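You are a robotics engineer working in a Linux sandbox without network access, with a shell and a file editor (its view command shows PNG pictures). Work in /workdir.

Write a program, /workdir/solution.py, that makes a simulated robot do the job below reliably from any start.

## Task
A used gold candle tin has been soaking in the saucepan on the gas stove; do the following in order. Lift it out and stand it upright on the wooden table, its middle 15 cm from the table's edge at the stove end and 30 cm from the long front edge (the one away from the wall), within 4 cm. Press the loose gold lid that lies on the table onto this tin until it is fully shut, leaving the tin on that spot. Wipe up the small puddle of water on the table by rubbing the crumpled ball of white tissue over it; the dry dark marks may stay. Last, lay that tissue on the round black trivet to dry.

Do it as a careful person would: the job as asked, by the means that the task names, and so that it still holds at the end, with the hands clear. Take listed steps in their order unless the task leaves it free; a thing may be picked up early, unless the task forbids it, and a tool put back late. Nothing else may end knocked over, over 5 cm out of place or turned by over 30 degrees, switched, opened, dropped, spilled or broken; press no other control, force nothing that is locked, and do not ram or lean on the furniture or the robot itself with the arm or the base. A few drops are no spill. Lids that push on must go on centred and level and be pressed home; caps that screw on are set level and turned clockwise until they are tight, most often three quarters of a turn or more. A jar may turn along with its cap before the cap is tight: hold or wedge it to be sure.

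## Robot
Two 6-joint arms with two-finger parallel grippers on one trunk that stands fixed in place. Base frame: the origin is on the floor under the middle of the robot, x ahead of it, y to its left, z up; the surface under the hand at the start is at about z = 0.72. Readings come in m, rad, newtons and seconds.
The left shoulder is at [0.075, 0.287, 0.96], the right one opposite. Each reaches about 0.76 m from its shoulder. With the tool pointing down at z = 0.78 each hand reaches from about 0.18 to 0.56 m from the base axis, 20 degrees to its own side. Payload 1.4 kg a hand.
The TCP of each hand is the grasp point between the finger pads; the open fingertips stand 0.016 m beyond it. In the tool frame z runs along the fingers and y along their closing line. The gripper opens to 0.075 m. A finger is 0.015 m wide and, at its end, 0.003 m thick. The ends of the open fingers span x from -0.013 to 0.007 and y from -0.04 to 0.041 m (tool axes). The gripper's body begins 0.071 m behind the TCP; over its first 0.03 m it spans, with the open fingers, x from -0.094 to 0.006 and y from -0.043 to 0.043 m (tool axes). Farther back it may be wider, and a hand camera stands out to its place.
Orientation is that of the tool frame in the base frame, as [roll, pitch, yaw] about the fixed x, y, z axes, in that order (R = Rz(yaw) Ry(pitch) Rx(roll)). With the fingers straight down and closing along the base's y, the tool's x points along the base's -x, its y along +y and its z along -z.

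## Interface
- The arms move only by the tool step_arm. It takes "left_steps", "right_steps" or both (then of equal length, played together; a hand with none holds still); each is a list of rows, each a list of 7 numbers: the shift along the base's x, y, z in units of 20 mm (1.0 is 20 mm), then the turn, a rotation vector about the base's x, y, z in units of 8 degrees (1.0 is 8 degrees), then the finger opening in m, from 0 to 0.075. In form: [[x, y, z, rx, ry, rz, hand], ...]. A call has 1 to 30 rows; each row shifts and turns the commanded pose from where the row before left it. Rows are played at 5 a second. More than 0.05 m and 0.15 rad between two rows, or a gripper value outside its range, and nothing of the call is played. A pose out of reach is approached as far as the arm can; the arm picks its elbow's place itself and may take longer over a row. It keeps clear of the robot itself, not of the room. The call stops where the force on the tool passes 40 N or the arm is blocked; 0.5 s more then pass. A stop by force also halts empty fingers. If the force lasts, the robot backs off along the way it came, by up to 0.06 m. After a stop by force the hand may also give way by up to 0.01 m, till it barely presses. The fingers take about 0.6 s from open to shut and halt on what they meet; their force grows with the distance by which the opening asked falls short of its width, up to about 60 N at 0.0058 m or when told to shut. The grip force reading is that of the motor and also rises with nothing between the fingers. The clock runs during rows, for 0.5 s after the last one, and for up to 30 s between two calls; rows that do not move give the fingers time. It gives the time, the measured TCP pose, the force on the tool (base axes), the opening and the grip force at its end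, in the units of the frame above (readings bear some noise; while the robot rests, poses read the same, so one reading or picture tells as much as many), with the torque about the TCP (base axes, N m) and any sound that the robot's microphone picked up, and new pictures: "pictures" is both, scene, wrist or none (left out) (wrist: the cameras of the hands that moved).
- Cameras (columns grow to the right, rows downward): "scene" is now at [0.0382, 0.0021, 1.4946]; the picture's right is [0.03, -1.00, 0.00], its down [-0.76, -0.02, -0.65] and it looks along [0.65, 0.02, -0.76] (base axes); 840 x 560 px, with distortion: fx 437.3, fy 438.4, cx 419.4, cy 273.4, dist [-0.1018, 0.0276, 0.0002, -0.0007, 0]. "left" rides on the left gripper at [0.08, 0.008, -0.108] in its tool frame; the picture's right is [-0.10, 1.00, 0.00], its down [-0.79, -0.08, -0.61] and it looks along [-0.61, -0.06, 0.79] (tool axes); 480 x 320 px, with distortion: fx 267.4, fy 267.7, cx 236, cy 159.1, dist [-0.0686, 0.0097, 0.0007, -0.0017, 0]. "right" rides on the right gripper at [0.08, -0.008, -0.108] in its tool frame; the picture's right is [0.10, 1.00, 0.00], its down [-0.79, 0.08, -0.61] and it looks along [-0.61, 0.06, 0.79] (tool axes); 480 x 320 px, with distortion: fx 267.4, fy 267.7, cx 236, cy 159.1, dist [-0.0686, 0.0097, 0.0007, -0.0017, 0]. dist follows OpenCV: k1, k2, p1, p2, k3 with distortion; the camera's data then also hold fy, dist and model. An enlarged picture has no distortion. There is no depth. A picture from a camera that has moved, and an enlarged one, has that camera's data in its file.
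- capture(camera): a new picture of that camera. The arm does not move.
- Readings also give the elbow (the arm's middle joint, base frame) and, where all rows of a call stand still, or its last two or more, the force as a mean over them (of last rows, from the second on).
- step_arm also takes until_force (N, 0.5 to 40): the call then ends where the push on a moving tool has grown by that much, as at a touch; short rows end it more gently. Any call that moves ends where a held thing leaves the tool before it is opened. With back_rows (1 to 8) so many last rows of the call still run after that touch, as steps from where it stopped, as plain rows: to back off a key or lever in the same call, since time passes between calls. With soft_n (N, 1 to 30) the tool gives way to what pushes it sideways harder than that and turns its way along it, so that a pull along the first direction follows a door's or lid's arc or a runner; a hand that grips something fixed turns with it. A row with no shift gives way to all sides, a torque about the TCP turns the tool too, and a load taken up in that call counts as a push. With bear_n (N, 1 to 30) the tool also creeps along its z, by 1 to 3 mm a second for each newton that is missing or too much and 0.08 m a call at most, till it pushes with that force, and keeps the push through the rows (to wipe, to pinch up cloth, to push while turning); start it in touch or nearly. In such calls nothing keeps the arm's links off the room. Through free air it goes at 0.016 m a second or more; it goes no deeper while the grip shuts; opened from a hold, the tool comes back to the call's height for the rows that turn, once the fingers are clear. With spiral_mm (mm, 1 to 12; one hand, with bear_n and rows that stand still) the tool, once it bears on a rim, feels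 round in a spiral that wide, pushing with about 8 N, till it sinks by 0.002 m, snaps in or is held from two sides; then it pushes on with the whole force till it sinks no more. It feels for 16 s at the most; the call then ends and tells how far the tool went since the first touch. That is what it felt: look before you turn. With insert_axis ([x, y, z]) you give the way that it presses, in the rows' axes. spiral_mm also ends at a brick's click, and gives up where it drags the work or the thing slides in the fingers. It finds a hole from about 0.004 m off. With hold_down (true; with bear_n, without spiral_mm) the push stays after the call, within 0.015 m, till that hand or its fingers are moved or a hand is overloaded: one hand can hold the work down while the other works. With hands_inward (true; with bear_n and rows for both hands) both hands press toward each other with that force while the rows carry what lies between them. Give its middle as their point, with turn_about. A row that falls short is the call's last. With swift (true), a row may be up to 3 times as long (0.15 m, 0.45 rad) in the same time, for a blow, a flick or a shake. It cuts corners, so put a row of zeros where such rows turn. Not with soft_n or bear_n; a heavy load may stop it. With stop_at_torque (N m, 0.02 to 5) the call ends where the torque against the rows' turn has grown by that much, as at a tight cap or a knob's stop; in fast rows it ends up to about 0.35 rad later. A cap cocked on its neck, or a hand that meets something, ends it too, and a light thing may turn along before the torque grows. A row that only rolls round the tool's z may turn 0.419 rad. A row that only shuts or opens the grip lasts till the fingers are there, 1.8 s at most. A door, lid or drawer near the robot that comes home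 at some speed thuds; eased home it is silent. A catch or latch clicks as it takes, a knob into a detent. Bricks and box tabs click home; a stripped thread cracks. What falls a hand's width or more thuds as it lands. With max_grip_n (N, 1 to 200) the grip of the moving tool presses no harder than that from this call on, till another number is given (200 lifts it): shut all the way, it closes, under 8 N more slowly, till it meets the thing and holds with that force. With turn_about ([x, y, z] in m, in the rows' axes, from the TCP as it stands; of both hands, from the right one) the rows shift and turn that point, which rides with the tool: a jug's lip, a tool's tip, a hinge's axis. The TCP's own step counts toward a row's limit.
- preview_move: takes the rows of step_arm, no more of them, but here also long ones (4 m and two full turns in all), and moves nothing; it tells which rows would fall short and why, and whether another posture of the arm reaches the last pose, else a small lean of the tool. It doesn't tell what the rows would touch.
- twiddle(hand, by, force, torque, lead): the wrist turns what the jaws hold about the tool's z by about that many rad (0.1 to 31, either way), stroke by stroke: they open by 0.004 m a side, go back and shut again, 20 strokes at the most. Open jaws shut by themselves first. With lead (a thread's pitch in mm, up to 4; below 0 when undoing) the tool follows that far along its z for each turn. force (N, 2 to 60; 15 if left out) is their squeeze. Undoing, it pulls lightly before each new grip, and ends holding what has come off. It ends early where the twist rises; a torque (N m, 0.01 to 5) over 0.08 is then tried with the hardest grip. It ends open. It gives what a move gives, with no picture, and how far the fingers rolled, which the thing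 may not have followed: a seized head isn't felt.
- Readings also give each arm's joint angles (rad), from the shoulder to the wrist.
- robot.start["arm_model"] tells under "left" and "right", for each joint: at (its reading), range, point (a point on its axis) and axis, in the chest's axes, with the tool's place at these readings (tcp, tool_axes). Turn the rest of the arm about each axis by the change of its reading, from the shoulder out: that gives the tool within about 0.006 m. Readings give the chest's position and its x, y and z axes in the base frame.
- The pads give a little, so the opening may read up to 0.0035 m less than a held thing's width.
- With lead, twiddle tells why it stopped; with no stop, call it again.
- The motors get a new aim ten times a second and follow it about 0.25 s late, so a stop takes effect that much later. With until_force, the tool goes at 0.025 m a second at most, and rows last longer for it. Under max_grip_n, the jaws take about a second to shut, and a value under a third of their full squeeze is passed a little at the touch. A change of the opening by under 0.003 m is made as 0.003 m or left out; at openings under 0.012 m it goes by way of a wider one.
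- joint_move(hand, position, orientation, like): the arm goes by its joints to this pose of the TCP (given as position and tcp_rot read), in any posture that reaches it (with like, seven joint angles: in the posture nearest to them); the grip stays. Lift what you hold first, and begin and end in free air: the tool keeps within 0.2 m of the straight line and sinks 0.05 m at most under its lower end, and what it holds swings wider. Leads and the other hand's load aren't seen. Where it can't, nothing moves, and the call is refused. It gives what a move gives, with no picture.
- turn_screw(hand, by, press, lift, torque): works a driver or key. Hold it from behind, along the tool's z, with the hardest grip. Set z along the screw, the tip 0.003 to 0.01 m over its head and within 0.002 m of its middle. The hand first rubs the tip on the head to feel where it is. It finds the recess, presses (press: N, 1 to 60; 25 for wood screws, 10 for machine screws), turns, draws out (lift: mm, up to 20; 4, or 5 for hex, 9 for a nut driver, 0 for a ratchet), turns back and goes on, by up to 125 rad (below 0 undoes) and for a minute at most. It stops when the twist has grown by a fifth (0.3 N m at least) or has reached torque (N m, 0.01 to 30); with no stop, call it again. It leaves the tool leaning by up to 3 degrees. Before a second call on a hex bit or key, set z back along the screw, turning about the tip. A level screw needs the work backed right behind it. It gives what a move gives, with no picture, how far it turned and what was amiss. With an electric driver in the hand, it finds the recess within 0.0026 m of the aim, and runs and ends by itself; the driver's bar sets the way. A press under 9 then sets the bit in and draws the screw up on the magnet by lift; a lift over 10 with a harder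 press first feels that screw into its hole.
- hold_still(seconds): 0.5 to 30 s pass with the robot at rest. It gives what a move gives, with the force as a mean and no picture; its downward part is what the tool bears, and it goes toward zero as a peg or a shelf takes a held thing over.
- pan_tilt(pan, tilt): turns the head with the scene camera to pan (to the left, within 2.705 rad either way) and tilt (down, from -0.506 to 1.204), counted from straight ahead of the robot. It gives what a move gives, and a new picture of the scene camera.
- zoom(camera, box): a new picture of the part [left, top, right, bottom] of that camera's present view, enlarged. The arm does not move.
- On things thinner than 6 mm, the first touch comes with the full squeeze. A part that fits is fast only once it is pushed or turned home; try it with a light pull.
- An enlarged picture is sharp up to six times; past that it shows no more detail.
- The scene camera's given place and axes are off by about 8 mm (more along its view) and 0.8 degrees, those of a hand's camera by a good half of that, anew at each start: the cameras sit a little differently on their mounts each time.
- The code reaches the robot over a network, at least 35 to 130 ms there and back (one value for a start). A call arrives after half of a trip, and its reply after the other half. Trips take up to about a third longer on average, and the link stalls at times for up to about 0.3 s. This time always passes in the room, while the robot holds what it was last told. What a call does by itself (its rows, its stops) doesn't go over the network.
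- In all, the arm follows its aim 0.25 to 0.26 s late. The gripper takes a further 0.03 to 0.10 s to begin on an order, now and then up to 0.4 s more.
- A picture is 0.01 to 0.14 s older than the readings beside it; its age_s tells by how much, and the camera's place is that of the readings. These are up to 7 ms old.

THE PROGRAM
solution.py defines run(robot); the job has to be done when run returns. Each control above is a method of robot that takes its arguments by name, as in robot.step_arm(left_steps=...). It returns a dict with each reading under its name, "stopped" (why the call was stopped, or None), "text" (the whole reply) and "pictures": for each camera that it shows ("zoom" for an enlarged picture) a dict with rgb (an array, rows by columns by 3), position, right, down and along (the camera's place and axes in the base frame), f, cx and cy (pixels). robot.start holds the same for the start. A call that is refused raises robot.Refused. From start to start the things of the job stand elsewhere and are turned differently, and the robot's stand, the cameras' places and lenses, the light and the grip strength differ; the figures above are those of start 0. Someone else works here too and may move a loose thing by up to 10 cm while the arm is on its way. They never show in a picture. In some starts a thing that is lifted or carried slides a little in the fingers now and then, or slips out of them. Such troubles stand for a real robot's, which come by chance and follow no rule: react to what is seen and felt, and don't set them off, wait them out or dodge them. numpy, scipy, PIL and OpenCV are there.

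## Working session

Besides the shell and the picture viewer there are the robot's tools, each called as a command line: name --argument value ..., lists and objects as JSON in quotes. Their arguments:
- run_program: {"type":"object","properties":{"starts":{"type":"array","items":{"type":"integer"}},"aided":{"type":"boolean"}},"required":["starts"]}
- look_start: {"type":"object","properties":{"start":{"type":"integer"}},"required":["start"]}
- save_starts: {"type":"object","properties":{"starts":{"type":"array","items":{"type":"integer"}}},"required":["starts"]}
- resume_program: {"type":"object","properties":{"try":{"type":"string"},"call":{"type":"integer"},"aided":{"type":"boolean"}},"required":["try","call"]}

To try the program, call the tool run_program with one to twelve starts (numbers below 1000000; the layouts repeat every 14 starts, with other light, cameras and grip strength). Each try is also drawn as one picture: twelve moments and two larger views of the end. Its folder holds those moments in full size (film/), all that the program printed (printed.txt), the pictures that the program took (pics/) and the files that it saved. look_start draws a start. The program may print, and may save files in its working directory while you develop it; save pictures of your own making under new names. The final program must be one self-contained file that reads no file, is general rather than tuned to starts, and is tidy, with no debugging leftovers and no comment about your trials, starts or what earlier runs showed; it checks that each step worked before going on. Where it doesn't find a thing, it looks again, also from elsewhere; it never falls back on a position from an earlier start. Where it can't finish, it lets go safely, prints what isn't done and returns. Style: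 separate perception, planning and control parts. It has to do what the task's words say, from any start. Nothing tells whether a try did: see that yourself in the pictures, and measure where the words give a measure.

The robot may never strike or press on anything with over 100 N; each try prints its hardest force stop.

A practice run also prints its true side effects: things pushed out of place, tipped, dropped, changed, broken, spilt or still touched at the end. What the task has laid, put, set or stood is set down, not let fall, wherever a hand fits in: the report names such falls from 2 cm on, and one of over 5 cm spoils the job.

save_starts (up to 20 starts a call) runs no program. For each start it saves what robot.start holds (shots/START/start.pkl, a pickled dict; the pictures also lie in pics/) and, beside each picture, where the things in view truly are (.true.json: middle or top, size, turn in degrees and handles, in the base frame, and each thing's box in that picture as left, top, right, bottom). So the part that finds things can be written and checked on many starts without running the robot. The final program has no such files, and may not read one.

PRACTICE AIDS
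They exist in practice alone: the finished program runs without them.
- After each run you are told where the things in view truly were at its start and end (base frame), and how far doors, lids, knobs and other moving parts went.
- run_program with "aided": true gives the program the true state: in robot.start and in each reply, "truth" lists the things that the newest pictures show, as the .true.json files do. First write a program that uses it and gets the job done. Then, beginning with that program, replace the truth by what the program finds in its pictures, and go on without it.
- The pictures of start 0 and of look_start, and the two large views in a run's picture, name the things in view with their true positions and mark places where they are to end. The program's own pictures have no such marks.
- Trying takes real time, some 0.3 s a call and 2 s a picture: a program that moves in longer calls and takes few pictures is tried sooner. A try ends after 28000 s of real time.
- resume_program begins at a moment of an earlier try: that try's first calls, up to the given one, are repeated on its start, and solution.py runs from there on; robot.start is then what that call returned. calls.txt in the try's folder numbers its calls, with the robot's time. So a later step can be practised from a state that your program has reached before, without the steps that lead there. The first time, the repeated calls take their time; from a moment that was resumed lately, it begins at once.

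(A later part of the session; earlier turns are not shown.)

```bash
cd /workdir; cat src/c_scene.py
```

```text
class TopView:
    """A picture redrawn from straight above on one level, with each place's tint against the wood."""

    def __init__(self, view, middle, half_size, pitch):
        self.pitch = pitch
        steps = np.arange(-half_size, half_size, pitch)
        self.points = middle + np.stack(np.broadcast_arrays(steps[:, None], steps[None, :], 0.0), -1)
        pixels = view.project(self.points).astype(np.float32)
        self.seen = view.inside(pixels) & ((self.points - view.position) @ view.axes[2] > 0.02)
        sharp = blur(view.rgb, max(0.4 * pitch / view.pixel_size(middle), 0.3))
        rgb = cv2.remap(sharp, pixels[..., 0], pixels[..., 1], cv2.INTER_LINEAR) * self.seen[..., None]
        self.tint = tints(rgb)
        self.wood = self.like(WOOD_TINT) > 0.5

    def like(self, colour):
        """From 0 to 1, how near each place's tint is to the colour (its tint and its tolerance)."""
        tint, tolerance = colour
        return self.seen / (1 + np.sum(((self.tint - tint) / tolerance) ** 2, -1) ** 2)

    def ring_mean(self, image, inner, outer):
        """At each place, the image's mean between the two distances from it."""
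        steps = np.arange(-np.ceil(outer / self.pitch), np.ceil(outer / self.pitch) + 1) * self.pitch
        distance = np.hypot(steps[:, None], steps)
        kernel = ((distance >= inner) & (distance <= outer)).astype(np.float32)
        return cv2.filter2D(image.astype(np.float32), -1, kernel / kernel.sum(), borderType=cv2.BORDER_CONSTANT)

    def best(self, score):
        index = np.unravel_index(score.argmax(), score.shape)
        return self.points[index], float(score[index])

    def patches(self, mask, least_area, greatest_area):
        """The mask's connected parts with an area in the range."""
        labels, count = ndimage.label(mask)
        areas = np.bincount(labels.ravel(), minlength=count + 1) * self.pitch ** 2
        found = []
        for label in 1 + np.flatnonzero((areas[1:] > least_area) & (areas[1:] < greatest_area)):
            part = ndimage.binary_fill_holes(labels == label)
            distance = cv2.distanceTransform((~part).astype(np.uint8), cv2.DIST_L2, 3) * self.pitch
            border = (distance > 0.005) & (distance < 0.012)
            found.append(Patch(self.points[part], part.sum() * self.pitch ** 2, float(self.wood[border].mean())))
        return found


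@dataclass
class Patch:
    """A flat outline on a level; alone is the share of its border that is bare wood."""
    points: np.ndarray
    area: float
    alone: float

    @property
    def centre(self):
        return self.points.mean(0)

    def width(self, direction):
        return float(np.ptp(self.points @ direction))

    def share_of(self, other):
        """How much of the other patch this one covers."""
        return float(np.mean(KDTree(self.points).query(other.points)[0] < 0.001))

    def away_from(self, places, distance):
        """The part of the patch that is farther than the distance from all the places."""
        keep = KDTree(np.reshape(places, (-1, 3))).query(self.points)[0] > distance
        return Patch(self.points[keep], self.area * keep.sum() / max(len(keep), 1), self.alone)


@dataclass
class Table:
    """The corner between the stove end and the front edge, and the ways into the top from each."""
    corner: np.ndarray
    from_end: np.ndarray
    from_front: np.ndarray

    @property
    def spot(self):
        return self.corner + SPOT_FROM_END * self.from_end + SPOT_FROM_FRONT * self.from_front

    def holds(self, points, margin=0.0):
        return np.minimum((points - self.corner) @ self.from_end, (points - self.corner) @ self.from_front) > margin


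@dataclass
class Pan:
    rim: Ring
    handle: np.ndarray

    def handle_near(self, place):
        """The piece of the handle that is nearest to the place."""
        reach = np.clip((place - self.rim.centre) @ self.handle, PAN_RADIUS + 0.03, HANDLE_END)
        return Ring(self.rim.centre + reach * self.handle, UP, HANDLE_HALF_WIDTH)


def whole_top(view, z):
    return TopView(view, np.array([0.6, -0.05, z]), 0.62, 0.002)


def find_pan(view):
    """The saucepan: a bright, grey ring with a darker inside, and a strip that leads away from it."""
    top = whole_top(view, PAN_RIM_Z)
    light = top.tint[..., 2]
    rim, wall = (top.ring_mean(light, PAN_RADIUS + a, PAN_RADIUS + b) for a, b in ((-0.003, 0.003), (-0.016, -0.008)))
    grey = top.ring_mean(top.tint[..., 1] > 0.6, PAN_RADIUS - 0.003, PAN_RADIUS + 0.003)
    outside = top.ring_mean(light, PAN_RADIUS + 0.009, PAN_RADIUS + 0.016)
    centre, score = top.best(np.minimum(rim - wall, rim - outside) * grey ** 2)
    if score < 0.12:
        return None
    ways = np.array([heading(a) for a in np.radians(np.arange(0, 360, 1.5))])[:, None]
    line = centre + ways * np.linspace(PAN_RADIUS + 0.03, HANDLE_END - 0.03, 30)[:, None]
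    tint = tints(view.rgb)
    left, middle, right = (np.stack([sample(tint[..., c], view.project(line + np.cross(UP, ways) * offset))
                                     for c in range(3)], -1) for offset in (0.026, 0.0, -0.026))
    stands_out = np.minimum(np.abs(middle - left), np.abs(middle - right)) - np.abs(left - right)
    return Pan(Ring(centre, UP, PAN_RADIUS, score), ways[np.median(stands_out @ [1, 1, 0.3], 1).argmax(), 0])


def find_table(top, pan):
    """The table's straight edge that has the pan beyond it, and the longest one square to that."""
    labels, count = ndimage.label(ndimage.binary_opening(top.wood, iterations=2))
    if count == 0:
        return None
    wood = ndimage.binary_fill_holes(labels == 1 + np.bincount(labels.ravel())[1:].argmax())
    border = top.points[wood & ~ndimage.binary_erosion(wood) & ndimage.binary_erosion(top.seen, iterations=3)]
    inner = top.points[wood][::20]

    def edge(angle):
        inward = heading(angle)
        limit = np.percentile(inner @ inward, 0.3)
        depth = border @ inward
        counts, bins = np.histogram(depth, np.arange(limit - 0.03, limit + 0.012, 0.002))
        counts = np.convolve(counts, [1, 2, 1], "same")
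        on_edge = depth[np.abs(depth - bins[counts.argmax()] - 0.001) < 0.004]
        return counts.max() * top.pitch / 2, inward, on_edge.mean() if len(on_edge) else limit

    angles = np.radians(np.arange(0, 360, 0.5))
    edges = [edge(angle) for angle in angles]
    ends = [e for e in edges if 0 < e[2] - pan.rim.centre @ e[1] < 0.3]
    if not ends:
        return None
    end = max(ends, key=lambda e: e[0])
    front = max((e for e in edges if abs(e[1] @ end[1]) < 0.06), key=lambda e: e[0])
    if min(end[0], front[0]) < 0.12:
        return None
    corner = np.linalg.solve([end[1][:2], front[1][:2]], [end[2] - EDGING, front[2] - EDGING])
    return Table(at_height(corner, TABLE_Z), end[1], front[1])


def find_gold_disc(view, table):
    """A pale gold disc of the lid's size with bare wood round it; the other tins show a wall and a label."""
    top = whole_top(view, TABLE_Z + LID_HEIGHT)
    gold = top.ring_mean(top.like(LID_TINT), 0, LID_RADIUS - 0.005)
    bare = top.ring_mean(top.like(WOOD_TINT), LID_RADIUS + 0.003, LID_RADIUS + 0.014)
    centre, score = top.best(gold * bare * table.holds(top.points))
    return centre if score > 0.35 else None


def looks_hollow(view, ring):
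    """Whether the ring's inside shows a wall and a floor rather than the even colour of the lid's top."""
    top = TopView(view, ring.centre, 0.08, 0.001)
    blueness = np.sort(top.tint[np.linalg.norm(top.points - ring.centre, axis=-1) < 0.7 * ring.radius, 1])
    third = len(blueness) // 3
    return np.min(blueness[third:] - blueness[:-third]) > 0.022


def find_trivet(view, table):
    """A black ring of the trivet's size on the wood."""
    top = whole_top(view, TABLE_Z + TRIVET_HEIGHT)
    black = (top.tint[..., 2] < -0.45) & (top.tint[..., 1] > 0.35) & top.seen
    rim = top.ring_mean(black, TRIVET_RADIUS - 0.008, TRIVET_RADIUS - 0.002)
    outside = top.ring_mean(black, TRIVET_RADIUS + 0.006, TRIVET_RADIUS + 0.016)
    centre, score = top.best((rim - outside) * table.holds(top.points, 0.03))
    return Ring(centre, UP, TRIVET_RADIUS, score) if score > 0.45 else None


def across_bars(view, trivet):
    """The level direction in which the trivet's bars follow one another."""
    top = TopView(view, trivet.centre, 0.55 * TRIVET_RADIUS, 0.001)
    slopes = np.stack(np.gradient(top.tint[..., 2]), -1).reshape(-1, 2)
    return at_height(np.linalg.eigh(slopes.T @ slopes)[1][:, -1], 0.0)


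def papery(tint):
    """Where the tint is that of the tissue: white when dry, light grey when wet."""
    return (tint[..., 1] > 0.55) & (tint[..., 2] > -0.3)


def paper_patches(top, greatest_area):
    return top.patches(ndimage.binary_opening(papery(top.tint) & top.seen), 0.0002, greatest_area)


def find_tissue(top, table, trivet, near):
    """Of the small white patches that lie by themselves or on the trivet, the one nearest to a place."""
    def cost(patch):
        on_trivet = trivet is not None and flat_distance(patch.centre, trivet.centre) < TRIVET_RADIUS + 0.03
        return flat_distance(patch.centre, near) + (0.0 if on_trivet else 0.5 * (1 - patch.alone))

    balls = [patch for patch in paper_patches(top, 0.007)
             if table.holds(patch.centre, 0.01) and flat_distance(patch.centre, table.spot) < 0.55
             and all(0.012 < patch.width(heading(a)) < 0.13 for a in np.arange(4) * np.pi / 4)]
    return min((patch for patch in balls if cost(patch) < 0.55), key=cost, default=None)


def tissue_ahead(view, expected):
    """The middle of the tissue as a low camera sees it near the expected place, or None."""
    balls = paper_patches(TopView(view, expected, 0.08, 0.001), 0.02)
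    if not balls:
        return None
    rays = min(balls, key=lambda patch: flat_distance(patch.centre, expected) / patch.area).points - view.position
    sight = np.sum(rays / np.linalg.norm(rays, axis=1, keepdims=True) ** 4, 0)
    return view.position + sight * (expected[2] - view.position[2]) / sight[2]


def tissue_aside(view, fingertips, yaw):
    """How far to the left the tissue lies that trails on the table ahead of the fingertips."""
    patches = paper_patches(TopView(view, fingertips + 0.03 * heading(yaw), 0.065, 0.001), 0.02)
    points = np.vstack([fingertips] + [patch.points for patch in patches])
    aside = (points - fingertips) @ heading(yaw + np.pi / 2)
    return float(np.clip(0.4 * (aside.min() + aside.max()), -0.02, 0.02))


def find_water(top, table, least_area):
    """The wet patches: as bright as the wood round them but greyer."""
    wet = ndimage.binary_opening(top.like(WATER_TINT) > 0.5) & table.holds(top.points, 0.01)
    return [patch for patch in top.patches(wet, least_area, 0.008) if patch.alone > 0.8]


def find_film(view, scene, middle, radius, tin):
    """The places within the radius where water still stands; wood that is merely damp keeps its colour."""
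    top = TopView(view, middle, radius, 0.0005)
    blueness = top.tint[..., 1]
    wet = ndimage.binary_opening((blueness > 0.18) & (blueness < 0.5) & (top.tint[..., 2] > -0.6), iterations=2)
    points = top.points[wet & top.seen]
    keep = (np.linalg.norm(points - middle, axis=1) < radius) & scene.table.holds(points, 0.015)
    for z in np.linspace(TABLE_Z, tin.centre[2], 5):
        hidden = view.on_level(view.project(at_height(tin.centre, z)), TABLE_Z)
        keep &= np.linalg.norm(points - hidden, axis=1) > tin.radius + 0.01
    return Patch(points[keep], keep.sum() * top.pitch ** 2, 1.0)


def find_clutter(top, table):
    """The places on the table where something other than bare wood or water shows."""
    covered = ndimage.binary_opening(top.seen & ~top.wood & (top.like(WATER_TINT) < 0.2), iterations=3)
    return top.points[::3, ::3][(covered & table.holds(top.points, 0.015))[::3, ::3]]


@dataclass
class Scene:
    """One picture of the whole work place and the large things in it."""
    view: View
    top: TopView
    table: Table
    pan: Pan
    trivet: Ring


class Lookout:
    """The scene camera. What one head pose does not show is looked for from the next."""

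    HEAD_POSES = (-0.1, 1.0), (0.15, 1.05), (-0.35, 0.9)

    def __init__(self, link):
        self.link = link
        self.scene = None

    def survey(self, pan, tilt):
        view = View(self.link.call("pan_tilt", pan=pan, tilt=tilt)["pictures"]["scene"])
        top = whole_top(view, TABLE_Z)
        saucepan = find_pan(view) or (self.scene and self.scene.pan)
        table = self.scene.table if self.scene else saucepan and find_table(top, saucepan)
        if table:
            self.scene = Scene(view, top, table, saucepan, find_trivet(view, table))
        return bool(table)

    def find(self, what, finder):
        for pose in self.HEAD_POSES:
            found = self.survey(*pose) and finder()
            if found:
                return found
        raise Setback(f"{what} is nowhere to be seen")

    def enlarge(self, centre, radius):
        box = self.scene.view.box_around(Ring(centre, UP, radius).points(8))
        return View(self.link.call("zoom", camera="scene", box=box)["pictures"]["zoom"])

    def first_ring(self, guesses):
        """The kind and ring of the first (kinds, place, doubt) that an enlarged picture bears out, or None."""
        for kinds, place, doubt in guesses:
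            view = self.enlarge(place, doubt + 0.05)
            for kind in kinds:
                ring = fit_ring(view, kind.edges(view, place), Ring(place, UP, kind.radius), doubt, 0.025, 0.08)
                ring.centre = view.on_level(view.project(ring.centre), place[2])
                note("  guess", kind.name, place, doubt, ring.centre, round(ring.support, 2), looks_hollow(view, ring))
                if ring.support > 0.5 and looks_hollow(view, ring) == (kind is OPEN_TIN):
                    return kind, ring
        return None

    def search_round(self, places, kinds):
        """Guesses that cover the table as far round the places as a thing may have strayed."""
        shifts = sorted(product((-0.11, 0.0, 0.11), repeat=2), key=np.linalg.norm)
        tiles = [at_height(place[:2] + shift, TABLE_Z + kinds[0].height) for shift in shifts for place in places]
        return [(kinds, tile, 0.06) for tile in tiles if self.scene.table.holds(tile, -0.06)]

    def tin(self, last_known, may_be_lidded):
        """The tin's kind and ring, in the pan or on the table near where it was last known to be."""
        def guesses():
            in_pan = [OPEN_TIN], at_height(self.scene.pan.rim.centre, PAN_FLOOR_Z + TIN_HEIGHT), 0.055
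            on_table = self.search_round(last_known, [LIDDED_TIN, OPEN_TIN] if may_be_lidded else [OPEN_TIN])
            return on_table[:1] + [in_pan] + on_table[1:] + self.search_round([in_pan[1]], [OPEN_TIN])
        return self.find("the tin", lambda: self.first_ring(guesses()))

    def lid(self, last_known):
        def guesses():
            place = find_gold_disc(self.scene.view, self.scene.table)
            return ([] if place is None else [([LID], place, 0.025)]) + self.search_round(last_known, [LID])
        return self.find("the lid", lambda: self.first_ring(guesses()))[1]

    def tissue(self, near):
        """The tissue's outline, at the height at which it lies on the table or on the trivet."""
        def finder():
            table, trivet = self.scene.table, self.scene.trivet
            rough = find_tissue(whole_top(self.scene.view, TISSUE_Z), table, trivet, near)
            return rough and find_tissue(TopView(self.enlarge(rough.centre, 0.08), rough.centre, 0.16, 0.001),
                                         table, trivet, rough.centre)
        tissue = self.find("the tissue", finder)
        view, trivet = self.scene.view, self.scene.trivet
        raised = view.on_level(view.project(tissue.points), TISSUE_Z + TRIVET_HEIGHT)
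        if trivet and flat_distance(raised.mean(0), trivet.centre) < TRIVET_RADIUS:
            tissue.points = raised
        return tissue

    def puddle(self):
        return self.find("the puddle", lambda: max(find_water(self.scene.top, self.scene.table, 0.0003),
                                                   key=lambda patch: patch.area, default=None))

    def trivet(self):
        """The trivet's ring and the direction across its bars."""
        ring = self.find("the trivet", lambda: self.scene.trivet)
        return ring, across_bars(self.enlarge(ring.centre, TRIVET_RADIUS), ring)

    def film(self, middle, tin):
        """What water still stands round the place."""
        return find_film(self.enlarge(middle, WIPED_RADIUS), self.scene, middle, WIPED_RADIUS, tin)
```

```bash
cd /workdir; cat src/d_kin.py src/e_ctl.py
```

```text
# ----------------------------------------------------------------------------------------------
# Planning
# ----------------------------------------------------------------------------------------------

STANDOFF = 0.085  # from how far back along its fingers a hand takes its first look at a thing


class Kinematics:
    """One arm's six moving joints, from the shoulder to the wrist."""

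    ELBOW = 2

    def __init__(self, model, chest):
        limits = np.array(model["range"])
        self.moving = np.flatnonzero(limits[:, 1] > limits[:, 0])
        self.low, self.high = limits[self.moving].T
        self.zero = np.array(model["at"])[self.moving]
        self.points = np.array(model["point"])[self.moving] + chest
        self.axes = unit(np.array(model["axis"])[self.moving])
        self.tcp = np.array(model["tcp"]) + chest
        self.tool = Rotation.from_matrix(np.array(model["tool_axes"]).T).as_matrix()

    def forward(self, joints):
        """The tool's place and axes, and their change with each joint."""
        rotation, shift, points, axes = np.eye(3), np.zeros(3), [], []
        for point, axis, step in zip(self.points, self.axes, turn(self.axes * (joints - self.zero)[:, None])):
            points.append(rotation @ point + shift)
            axes.append(rotation @ axis)
            rotation = rotation @ step
            shift = points[-1] - rotation @ point
        place = rotation @ self.tcp + shift
        return place, rotation @ self.tool, np.c_[np.cross(axes, place - np.array(points)), axes].T

    def inverse(self, place, axes, seed, margin=-0.03):
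        """Joint angles for the pose that keep the margin from their limits, or None."""
        joints = np.array(seed, float)
        for _ in range(40):
            here, facing, jacobian = self.forward(joints)
            miss = np.r_[place - here, rotvec(axes @ facing.T)]
            if np.abs(miss).max() < 2e-5:
                fits = np.all(joints >= self.low + margin) and np.all(joints <= self.high - margin)
                return joints if fits else None
            step = np.linalg.solve(jacobian.T @ jacobian + 1e-5 * np.eye(6), jacobian.T @ miss)
            joints = np.clip(joints + step / max(1.0, np.abs(step).max() / 0.4), self.low - 0.03, self.high + 0.03)
        return None

    def bearing(self, place):
        """The heading from the shoulder to the place."""
        return float(np.arctan2(*(place - self.points[0])[1::-1]))

    def solve(self, place, axes, margin=0.05):
        """Joint angles for the pose in the elbow-up posture, or None."""
        swing = self.zero[0] + self.axes[0, 2] * (self.bearing(place) - self.bearing(self.points[3]))
        return self.inverse(place, axes, [swing, 0.7, 1.5, 0.6, np.pi / 2, 0.0], margin)

    def within_reach(self, place, axes):
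        """The place, drawn back toward the shoulder as far as it takes to leave the elbow bent."""
        for back in np.arange(0, 0.15, 0.005):
            nearer = place - back * heading(self.bearing(place))
            joints = self.solve(nearer, axes, 0.0)
            if joints is not None and joints[self.ELBOW] > 0.55:
                return nearer
        return place


def hand_outline():
    """Points on the open fingers, and on the gripper's body and camera, in the tool frame."""
    share = np.linspace(0, 1, 9)[:, None]
    fingers = [np.array(tip) * (1 - share) + np.array(base) * share
               for tip, base in (((0.007, 0.041, 0.016), (0.007, 0.06, -0.071)),
                                 ((-0.007, 0.041, 0.016), (-0.094, 0.08, -0.071)))]
    body = [(x, y, -0.071) for x in np.linspace(-0.094, 0.006, 5) for y in np.linspace(0, 0.075, 4)]
    stalk = [(x, 0.015, -0.101) for x in np.linspace(0.006, 0.089, 7)]
    camera = [(x, y, z) for x, z in ((0.07, -0.095), (0.089, -0.101), (0.102, -0.119)) for y in (0.0, 0.02)]
    return [np.r_[half, half * [1, -1, 1]] for half in (np.vstack(fingers), np.array(body + stalk + camera))]


class Obstacles:
    """What stands in the hand's way, as upright columns given by their tops."""

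    FINGERS, BODY = hand_outline()

    def __init__(self, tops):
        self.tops = np.vstack([np.zeros((1, 3))] + list(tops))

    def clearance(self, place, axes):
        """How far the hand in this pose stays from the columns, and its body from the table."""
        body = place + self.BODY @ axes.T
        apart = np.r_[body, place + self.FINGERS @ axes.T][:, None] - self.tops[
            np.linalg.norm((self.tops - place)[:, :2], axis=1) < 0.19]
        apart[..., 2] = np.maximum(apart[..., 2], 0)
        return float(np.linalg.norm(apart, axis=-1).min(initial=body[:, 2].min() - TABLE_Z))


def off_plate(place, axes):
    """The tool's place, moved ahead as far as it takes to keep the hand and its camera off the shoulder plate."""
    body = place + Obstacles.BODY @ axes.T
    intrusion = PLATE_FRONT - body[:, 0] - 3 * np.maximum(body[:, 2] - PLATE_TOP, 0.0)
    return place + max(intrusion.max(), 0.0) * heading(0.0)


def disc(centre, radius):
    """Points that fill a level disc."""
    return np.vstack([Ring(centre, UP, r).points(int(r / 0.0015) + 3) for r in np.arange(radius, 0, -0.012)])


def pan_tops(pan):
    reaches = np.arange(HANDLE_END, PAN_RADIUS, -0.008)[:, None]
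    half_width = np.minimum(HANDLE_HALF_WIDTH, 0.5 * (HANDLE_END - reaches)) * np.cross(UP, pan.handle)
    return np.vstack([Ring(pan.rim.centre, UP, PAN_RADIUS + r).points(72) for r in (-0.005, 0.005)]
                     + [pan.rim.centre + pan.handle * reaches + side * half_width for side in (-1, 0, 1)])


def obstacles_in(scene, others, without=None):
    """The pan, the trivet, the clutter and the other rings; the clutter round one place is left out."""
    clutter = find_clutter(scene.top, scene.table)
    rings = list(others) + ([scene.trivet] if scene.trivet else [])
    if without is not None:
        clutter = clutter[np.linalg.norm((clutter - without)[:, :2], axis=1) > 0.055]
    return Obstacles([clutter + UP * 0.015, pan_tops(scene.pan)] + [disc(ring.centre, ring.radius) for ring in rings])


def best_yaw(kinematics, obstacles, place, top, tilt):
    """The cost and heading of the best way to come to the place with this tilt, and to rise to the height top."""
    bearing = kinematics.bearing(place)
    if kinematics.solve(at_height(place, top), tool_axes(bearing, tilt)) is None:
        return np.inf, bearing
    options = []
    for swing in np.radians(np.arange(-85, 86, 5)):
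        axes = tool_axes(bearing + swing, tilt)
        clearance = min(obstacles.clearance(place - back * axes[:, 2], axes) for back in (0.0, STANDOFF / 2, STANDOFF))
        cramp = max(0.0, (0.022 - clearance) / 0.006) ** 2 + max(0.0, (0.01 - clearance) / 0.002) ** 2
        options.append((cramp + (swing / 0.6) ** 2, bearing + swing))
    best = np.inf, bearing
    for cost, yaw in sorted(options):
        if cost >= best[0]:
            break
        low, high = (kinematics.solve(at_height(place, z), tool_axes(yaw, tilt)) for z in (place[2] - 0.01, top))
        if low is not None and high is not None and high[kinematics.ELBOW] > 0.35:
            best = min(best, (cost + max(0.0, (1.1 - low[kinematics.ELBOW]) / 0.2) ** 2, yaw))
    return best


def plan_postures(kinematics, obstacles, places, top, least_tilt=np.radians(20)):
    """One tilt and a heading for each place: clear of things, and short of the arm's full stretch."""
    best = np.inf, None, None
    for tilt in np.arange(least_tilt, np.radians(53), np.radians(2)):
        if (tilt / 0.4) ** 2 < best[0]:
            costs, yaws = zip(*(best_yaw(kinematics, obstacles, place, top, tilt) for place in places))
            if sum(costs) + (tilt / 0.4) ** 2 < best[0]:
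                best = sum(costs) + (tilt / 0.4) ** 2, tilt, yaws
    if best[1] is None:
        raise Setback(f"the hand does not reach {places[0].round(2)}")
    return best[1:]


def grip_pose(kind, ring, yaw, tilt):
    """The tool's place and axes with the pads on both sides of the thing."""
    axes = align(UP, ring.normal) @ tool_axes(yaw, tilt)
    return ring.centre - kind.sink * ring.normal - kind.lead * axes[:, 2], axes


def carrying_pose(held, centre, normal, yaw):
    """The tool's place and axes that bring the held ring (tool frame) to this centre and normal."""
    axes = tool_axes(yaw, angle_between(held.normal, -UP))
    axes = align(axes @ held.normal, normal) @ axes
    return centre - axes @ held.centre, axes


def free_places(kinematics, scene, obstacles, farthest):
    """Dry places on the table, a hand's width apart and up to that far from the shoulder, the roomiest first."""
    places = np.array([at_height(kinematics.points[0], TABLE_Z) + reach * heading(yaw)
                       for reach in np.arange(0.32, farthest, 0.015) for yaw in np.arange(-1.2, 1.2, 0.04)])
    places = places[scene.table.holds(places, 0.08) & (places[:, 0] > PLATE_FRONT + 0.16)]
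    taken = np.vstack([obstacles.tops] + [patch.points[::4] for patch in find_water(scene.top, scene.table, 0.0003)])
    room = np.linalg.norm((places[:, None] - taken)[..., :2], axis=-1).min(1)
    chosen = []
    for place in places[np.argsort(-room)]:
        if all(flat_distance(place, other) > 0.06 for other in chosen):
            chosen.append(place)
    return chosen


def spiral(middle, inner, outer, turns):
    """A level way that winds round the middle from one radius to another."""
    shares = np.linspace(0, 1, 12 * turns + 1)
    return np.array([middle + (inner + share * (outer - inner)) * heading(2 * np.pi * turns * share)
                     for share in shares])


def stroke(start, yaw, rubbed, table, rings, length=0.075):
    """A straight way from the start onto wood that is not rubbed yet, on which the tissue trails the fingers."""
    def merit(way):
        fresh = np.linalg.norm(way[:, None] - np.vstack(rubbed), axis=-1).min(1)
        room = min(flat_distance(way[-1], ring.centre) - ring.radius - 0.06 for ring in rings)
        room = min(room, WIPED_RADIUS - 0.02 - flat_distance(way[-1], rubbed[0][0]))
        return np.minimum(fresh, 0.05).mean() + min(room, 0.0) - 0.1 * ~table.holds(way[-1], 0.06)

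    steps = np.linspace(0, length, 10)[:, None]
    return max((start - steps * heading(yaw + swing) for swing in np.radians(np.arange(-80, 81, 10))), key=merit)


def wettest(film):
    """The place where the tissue covers the most of the film."""
    points = film.points[::len(film.points) // 500 + 1]
    near = np.linalg.norm(points[:, None] - points, axis=-1) < 0.02
    return points[near[near.sum(1).argmax()]].mean(0)


def past_handle(start, end, pan):
    """A level way between the places that gives the pan's handle a wide berth."""
    between = np.linspace(start, end, 5)[2:4]
    return [keep_off(point[None], [pan.handle_near(point)], 0.1)[0] for point in between] + [end]


def keep_off(points, rings, margin):
    """The points, moved as far as needed to stay a margin outside the rings."""
    for ring in rings:
        away = (points - ring.centre) * [1, 1, 0]
        points = points + unit(away) * np.maximum(ring.radius + margin - np.linalg.norm(away, axis=1), 0)[:, None]
    return points


# ----------------------------------------------------------------------------------------------
# Control
# ----------------------------------------------------------------------------------------------

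class Link:
    """The robot's controls, remembering the newest readings."""

    def __init__(self, robot):
        self.robot = robot
        self.readings = robot.start
        self.sounds = ""

    def call(self, control, **arguments):
        try:
            reply = getattr(self.robot, control)(**arguments)
        except self.robot.Refused as refusal:
            raise Setback(f"{control} was refused: {refusal}") from refusal
        self.sounds += str(reply.get("heard") or "")
        if "left_position" in reply:
            self.readings = reply
        return reply


class Arm:
    """One soft arm. Each joint trails its aim by a friction band, which is learnt and made up for."""

    ROW_SHIFT, ROW_TURN = 0.02, np.radians(8)
    BAND = np.array([0.002, 0.014, 0.010, 0.009, 0.003, 0.002])
    STIFFNESS = np.array([80.0, 80.0, 80.0, 40.0, 20.0, 20.0])
    LEAST_STEP = np.array([0.0004, 0.0008, 0.0012, 0.0015, 0.0015, 0.002])
    FELL_SHORT = "a row fell short"

    def __init__(self, link, side):
        self.link, self.side = link, side
        start = link.readings
        self.kinematics = Kinematics(start["arm_model"][side], np.array(start["chest position"]))
        self.aim = self.pose()
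        self.sag, self.band = np.zeros(6), self.BAND.copy()
        self.opening = OPEN
        place, axes = self.pose()
        camera = View(start["pictures"][side])
        self.lens = start["pictures"][side]
        self.camera_place, self.camera_axes = (camera.position - place) @ axes, camera.axes @ axes
        self.calibrated = False

    def read(self, name):
        return np.array(self.link.readings[f"{self.side}_{name}"], float)

    def pose(self):
        return self.read("position"), Rotation.from_euler("xyz", self.read("tcp_rot")).as_matrix()

    def gap(self):
        return float(self.read("finger_gap"))

    def joints(self):
        read = self.read("joint angles")[self.kinematics.moving]
        matched = self.kinematics.inverse(*self.pose(), read)
        return read if matched is None else matched

    def waypoint(self, place, axes, seed):
        return self.kinematics.inverse(off_plate(place, axes), axes, seed)

    def play(self, aims, **options):
        """Plays one row for each aimed pose; tells why the arm stopped, if it did."""
        rows = []
        for place, axes in aims:
            shift, swing = place - self.aim[0], rotvec(axes @ self.aim[1].T)
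            parts = int(max(np.linalg.norm(shift) / 0.045, np.linalg.norm(swing) / 0.14)) + 1
            row = np.r_[shift / self.ROW_SHIFT, swing / self.ROW_TURN] / parts
            rows += [row.tolist() + [self.opening]] * parts
            self.aim = place, axes
        for first in range(0, len(rows), 30):
            reply = self.link.call("step_arm", **{f"{self.side}_steps": rows[first:first + 30]}, **options)
            stopped = reply["stopped"] or (self.FELL_SHORT if "out of reach" in reply["text"] else None)
            if stopped:
                self.aim, self.sag = self.pose(), np.zeros(6)
                return stopped
        return None

    def move(self, place, axes, speed=0.12, straight=True, free=True):
        """Takes the tool to the pose, on a straight line or else by the shortest way of its joints."""
        here, facing = self.pose()
        start, place = self.joints(), off_plate(place, axes)
        goal = self.kinematics.inverse(place, axes, start) if straight else self.kinematics.solve(place, axes, 0.0)
        if goal is None:
            raise Setback(f"the {self.side} hand does not reach {place.round(3)}")
        swing = rotvec(axes @ facing.T)
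        count = int(max(np.linalg.norm(place - here), 0.2 * np.linalg.norm(swing)) / (0.2 * speed)) + 1
        shares = np.linspace(0, 1, count + 1 + (count > 2))
        if count > 2:
            shares = 0.5 * shares + 0.25 * (1 - np.cos(np.pi * shares))
        path = [start]
        for share in shares[1:]:
            point = start + share * (goal - start)
            if straight:
                exact = self.waypoint(here + share * (place - here), turn(share * swing) @ facing, point)
                point = point if exact is None else exact
            path.append(point)
        return self.follow(path, free)

    def trace(self, corners, axes, speed):
        """Takes the tool through the places at an even speed without a halt, turning it to the axes on the way."""
        here, facing = self.pose()
        corners = np.vstack([here, corners])
        lengths = np.r_[0, np.cumsum(np.linalg.norm(np.diff(corners, axis=0), axis=1))]
        swing = rotvec(axes @ facing.T)
        path = [self.joints()]
        for share in np.linspace(0, 1, int(lengths[-1] / (0.2 * speed)) + 2)[1:]:
            place = np.array([np.interp(share * lengths[-1], lengths, column) for column in corners.T])
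            path.append(self.waypoint(place, turn(share * swing) @ facing, path[-1]))
            if path[-1] is None:
                raise Setback(f"the {self.side} hand does not reach {place.round(3)}")
        stopped = self.follow(path, False)
        if stopped:
            raise Setback(f"the {self.side} arm stopped: {stopped}")

    def follow(self, path, free):
        """Plays the joint angles, each joint led by its friction; a move in free air teaches that friction."""
        steps = np.diff(path, axis=0)
        ways = np.sign(steps) * (np.abs(steps) * len(steps) > self.LEAST_STEP)
        aims = np.array(path) + self.sag + self.band * np.vstack([ways[:1], ways])
        stopped = self.play([self.kinematics.forward(aim)[:2] for aim in aims])
        if free and not stopped:
            self.learn_friction(aims[-1], path[0], ways[-1], steps[-1] * len(steps))
        return stopped

    def learn_friction(self, aim, start, ways, pace):
        reached = self.joints()
        surprise = aim - reached - self.sag - self.band * ways
        slid = ((reached - start) * ways > 0.003) & (np.abs(pace) > 0.003)
        short = (surprise * ways > 0) & (ways != 0)
        surprise = np.clip(surprise, -0.03, 0.03) * np.where(slid, 1.0, 0.5 * short)
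        self.sag += 0.35 * surprise
        self.band = np.clip(self.band + 0.1 * surprise * ways, 0.3 * self.BAND, 2.5 * self.BAND)

    def go(self, place, axes, speed=0.12, straight=True, within=None):
        """A move through free air, begun anew if it falls short or, with within, until the tool reads that near."""
        for _ in range(4):
            stopped = self.move(place, axes, speed, straight)
            there = within is None or np.linalg.norm(self.pose()[0] - place) < within
            if stopped != self.FELL_SHORT and (stopped or there):
                break
        if stopped:
            raise Setback(f"the {self.side} arm stopped: {stopped}")

    def lift(self, height, speed=0.05):
        """Straight up; where the arm is too short for that, the last part leans back toward the shoulder."""
        place, axes = self.pose()
        top = self.kinematics.within_reach(place + height * UP, axes)
        if flat_distance(top, place) > 0.004:
            self.go(self.kinematics.within_reach(place + 0.7 * height * UP, axes), axes, speed)
        self.go(top, axes, speed)

    def touch_down(self, depth):
        """Lowers the tool in small steps until it rests on something, and takes the load off it."""
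        start, axes = self.pose()
        heights, unloaded = [start[2]], self.read("ft_force")[2]
        for drop in np.arange(0.008, depth + 0.016, 0.004):
            stopped = self.move(start - UP * drop, axes, 0.03, free=False)
            heights.append(self.pose()[0][2])
            if stopped:
                raise Setback(f"the {self.side} arm stopped: {stopped}")
            lag = heights[-1] - (start[2] - drop)
            stalled = len(heights) > 3 and heights[-4] - heights[-1] < 0.003 and lag > 0.008
            if stalled or (self.read("ft_force")[2] - unloaded > 12 and lag > 0.005):
                self.relax()
                return
        raise Setback(f"the {self.side} hand felt nothing under it")

    def bearing_aim(self, joints, force):
        """The aim with which the tool, resting on something at these joints, pushes with the force."""
        torques = self.kinematics.forward(joints)[2][:3].T @ force
        stretch = torques / self.STIFFNESS
        return self.kinematics.forward(joints + self.sag + stretch + np.clip(stretch, -self.band, self.band))[:2]

    def relax(self):
        """Takes the load off the joints without moving the tool."""
        self.play([self.kinematics.forward(self.joints() + self.sag)[:2]])

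    def fingers(self, opening, **options):
        self.opening = opening
        self.play([self.aim] * 4, **options)
        return self.gap()

    def settled_gap(self):
        """The opening once the fingers have come to rest."""
        for _ in range(6):
            if abs(self.gap() - self.fingers(self.opening)) < 0.0003:
                break
        return self.gap()

    def mounted(self, picture):
        place, axes = self.pose()
        return View(picture, place + axes @ self.camera_place, self.camera_axes @ axes.T)

    def look(self, points=None, margin=0.3):
        """The hand camera's picture, enlarged round the points if any are given."""
        if points is None:
            return self.mounted(self.link.call("capture", camera=self.side)["pictures"][self.side])
        box = self.mounted(self.lens).box_around(points, margin)
        return self.mounted(self.link.call("zoom", camera=self.side, box=box)["pictures"]["zoom"])

    def calibrate_camera(self):
        """Finds how the hand camera sits on its mount, from the open fingertips."""
        place, axes = self.pose()
        corners = np.array([[x, y, TIP[2]] for x in (0.02, -0.016) for y in (-0.058, 0.058)])
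        view = self.look(place + corners @ axes.T, 0.0)
        view.position, view.axes = self.camera_place, self.camera_axes
        found = camera_from_fingertips(view, self.gap())
        if found is not None and np.linalg.norm(found - self.camera_place) < 0.018:
            self.camera_place, self.calibrated = found, True
        return self.calibrated
```

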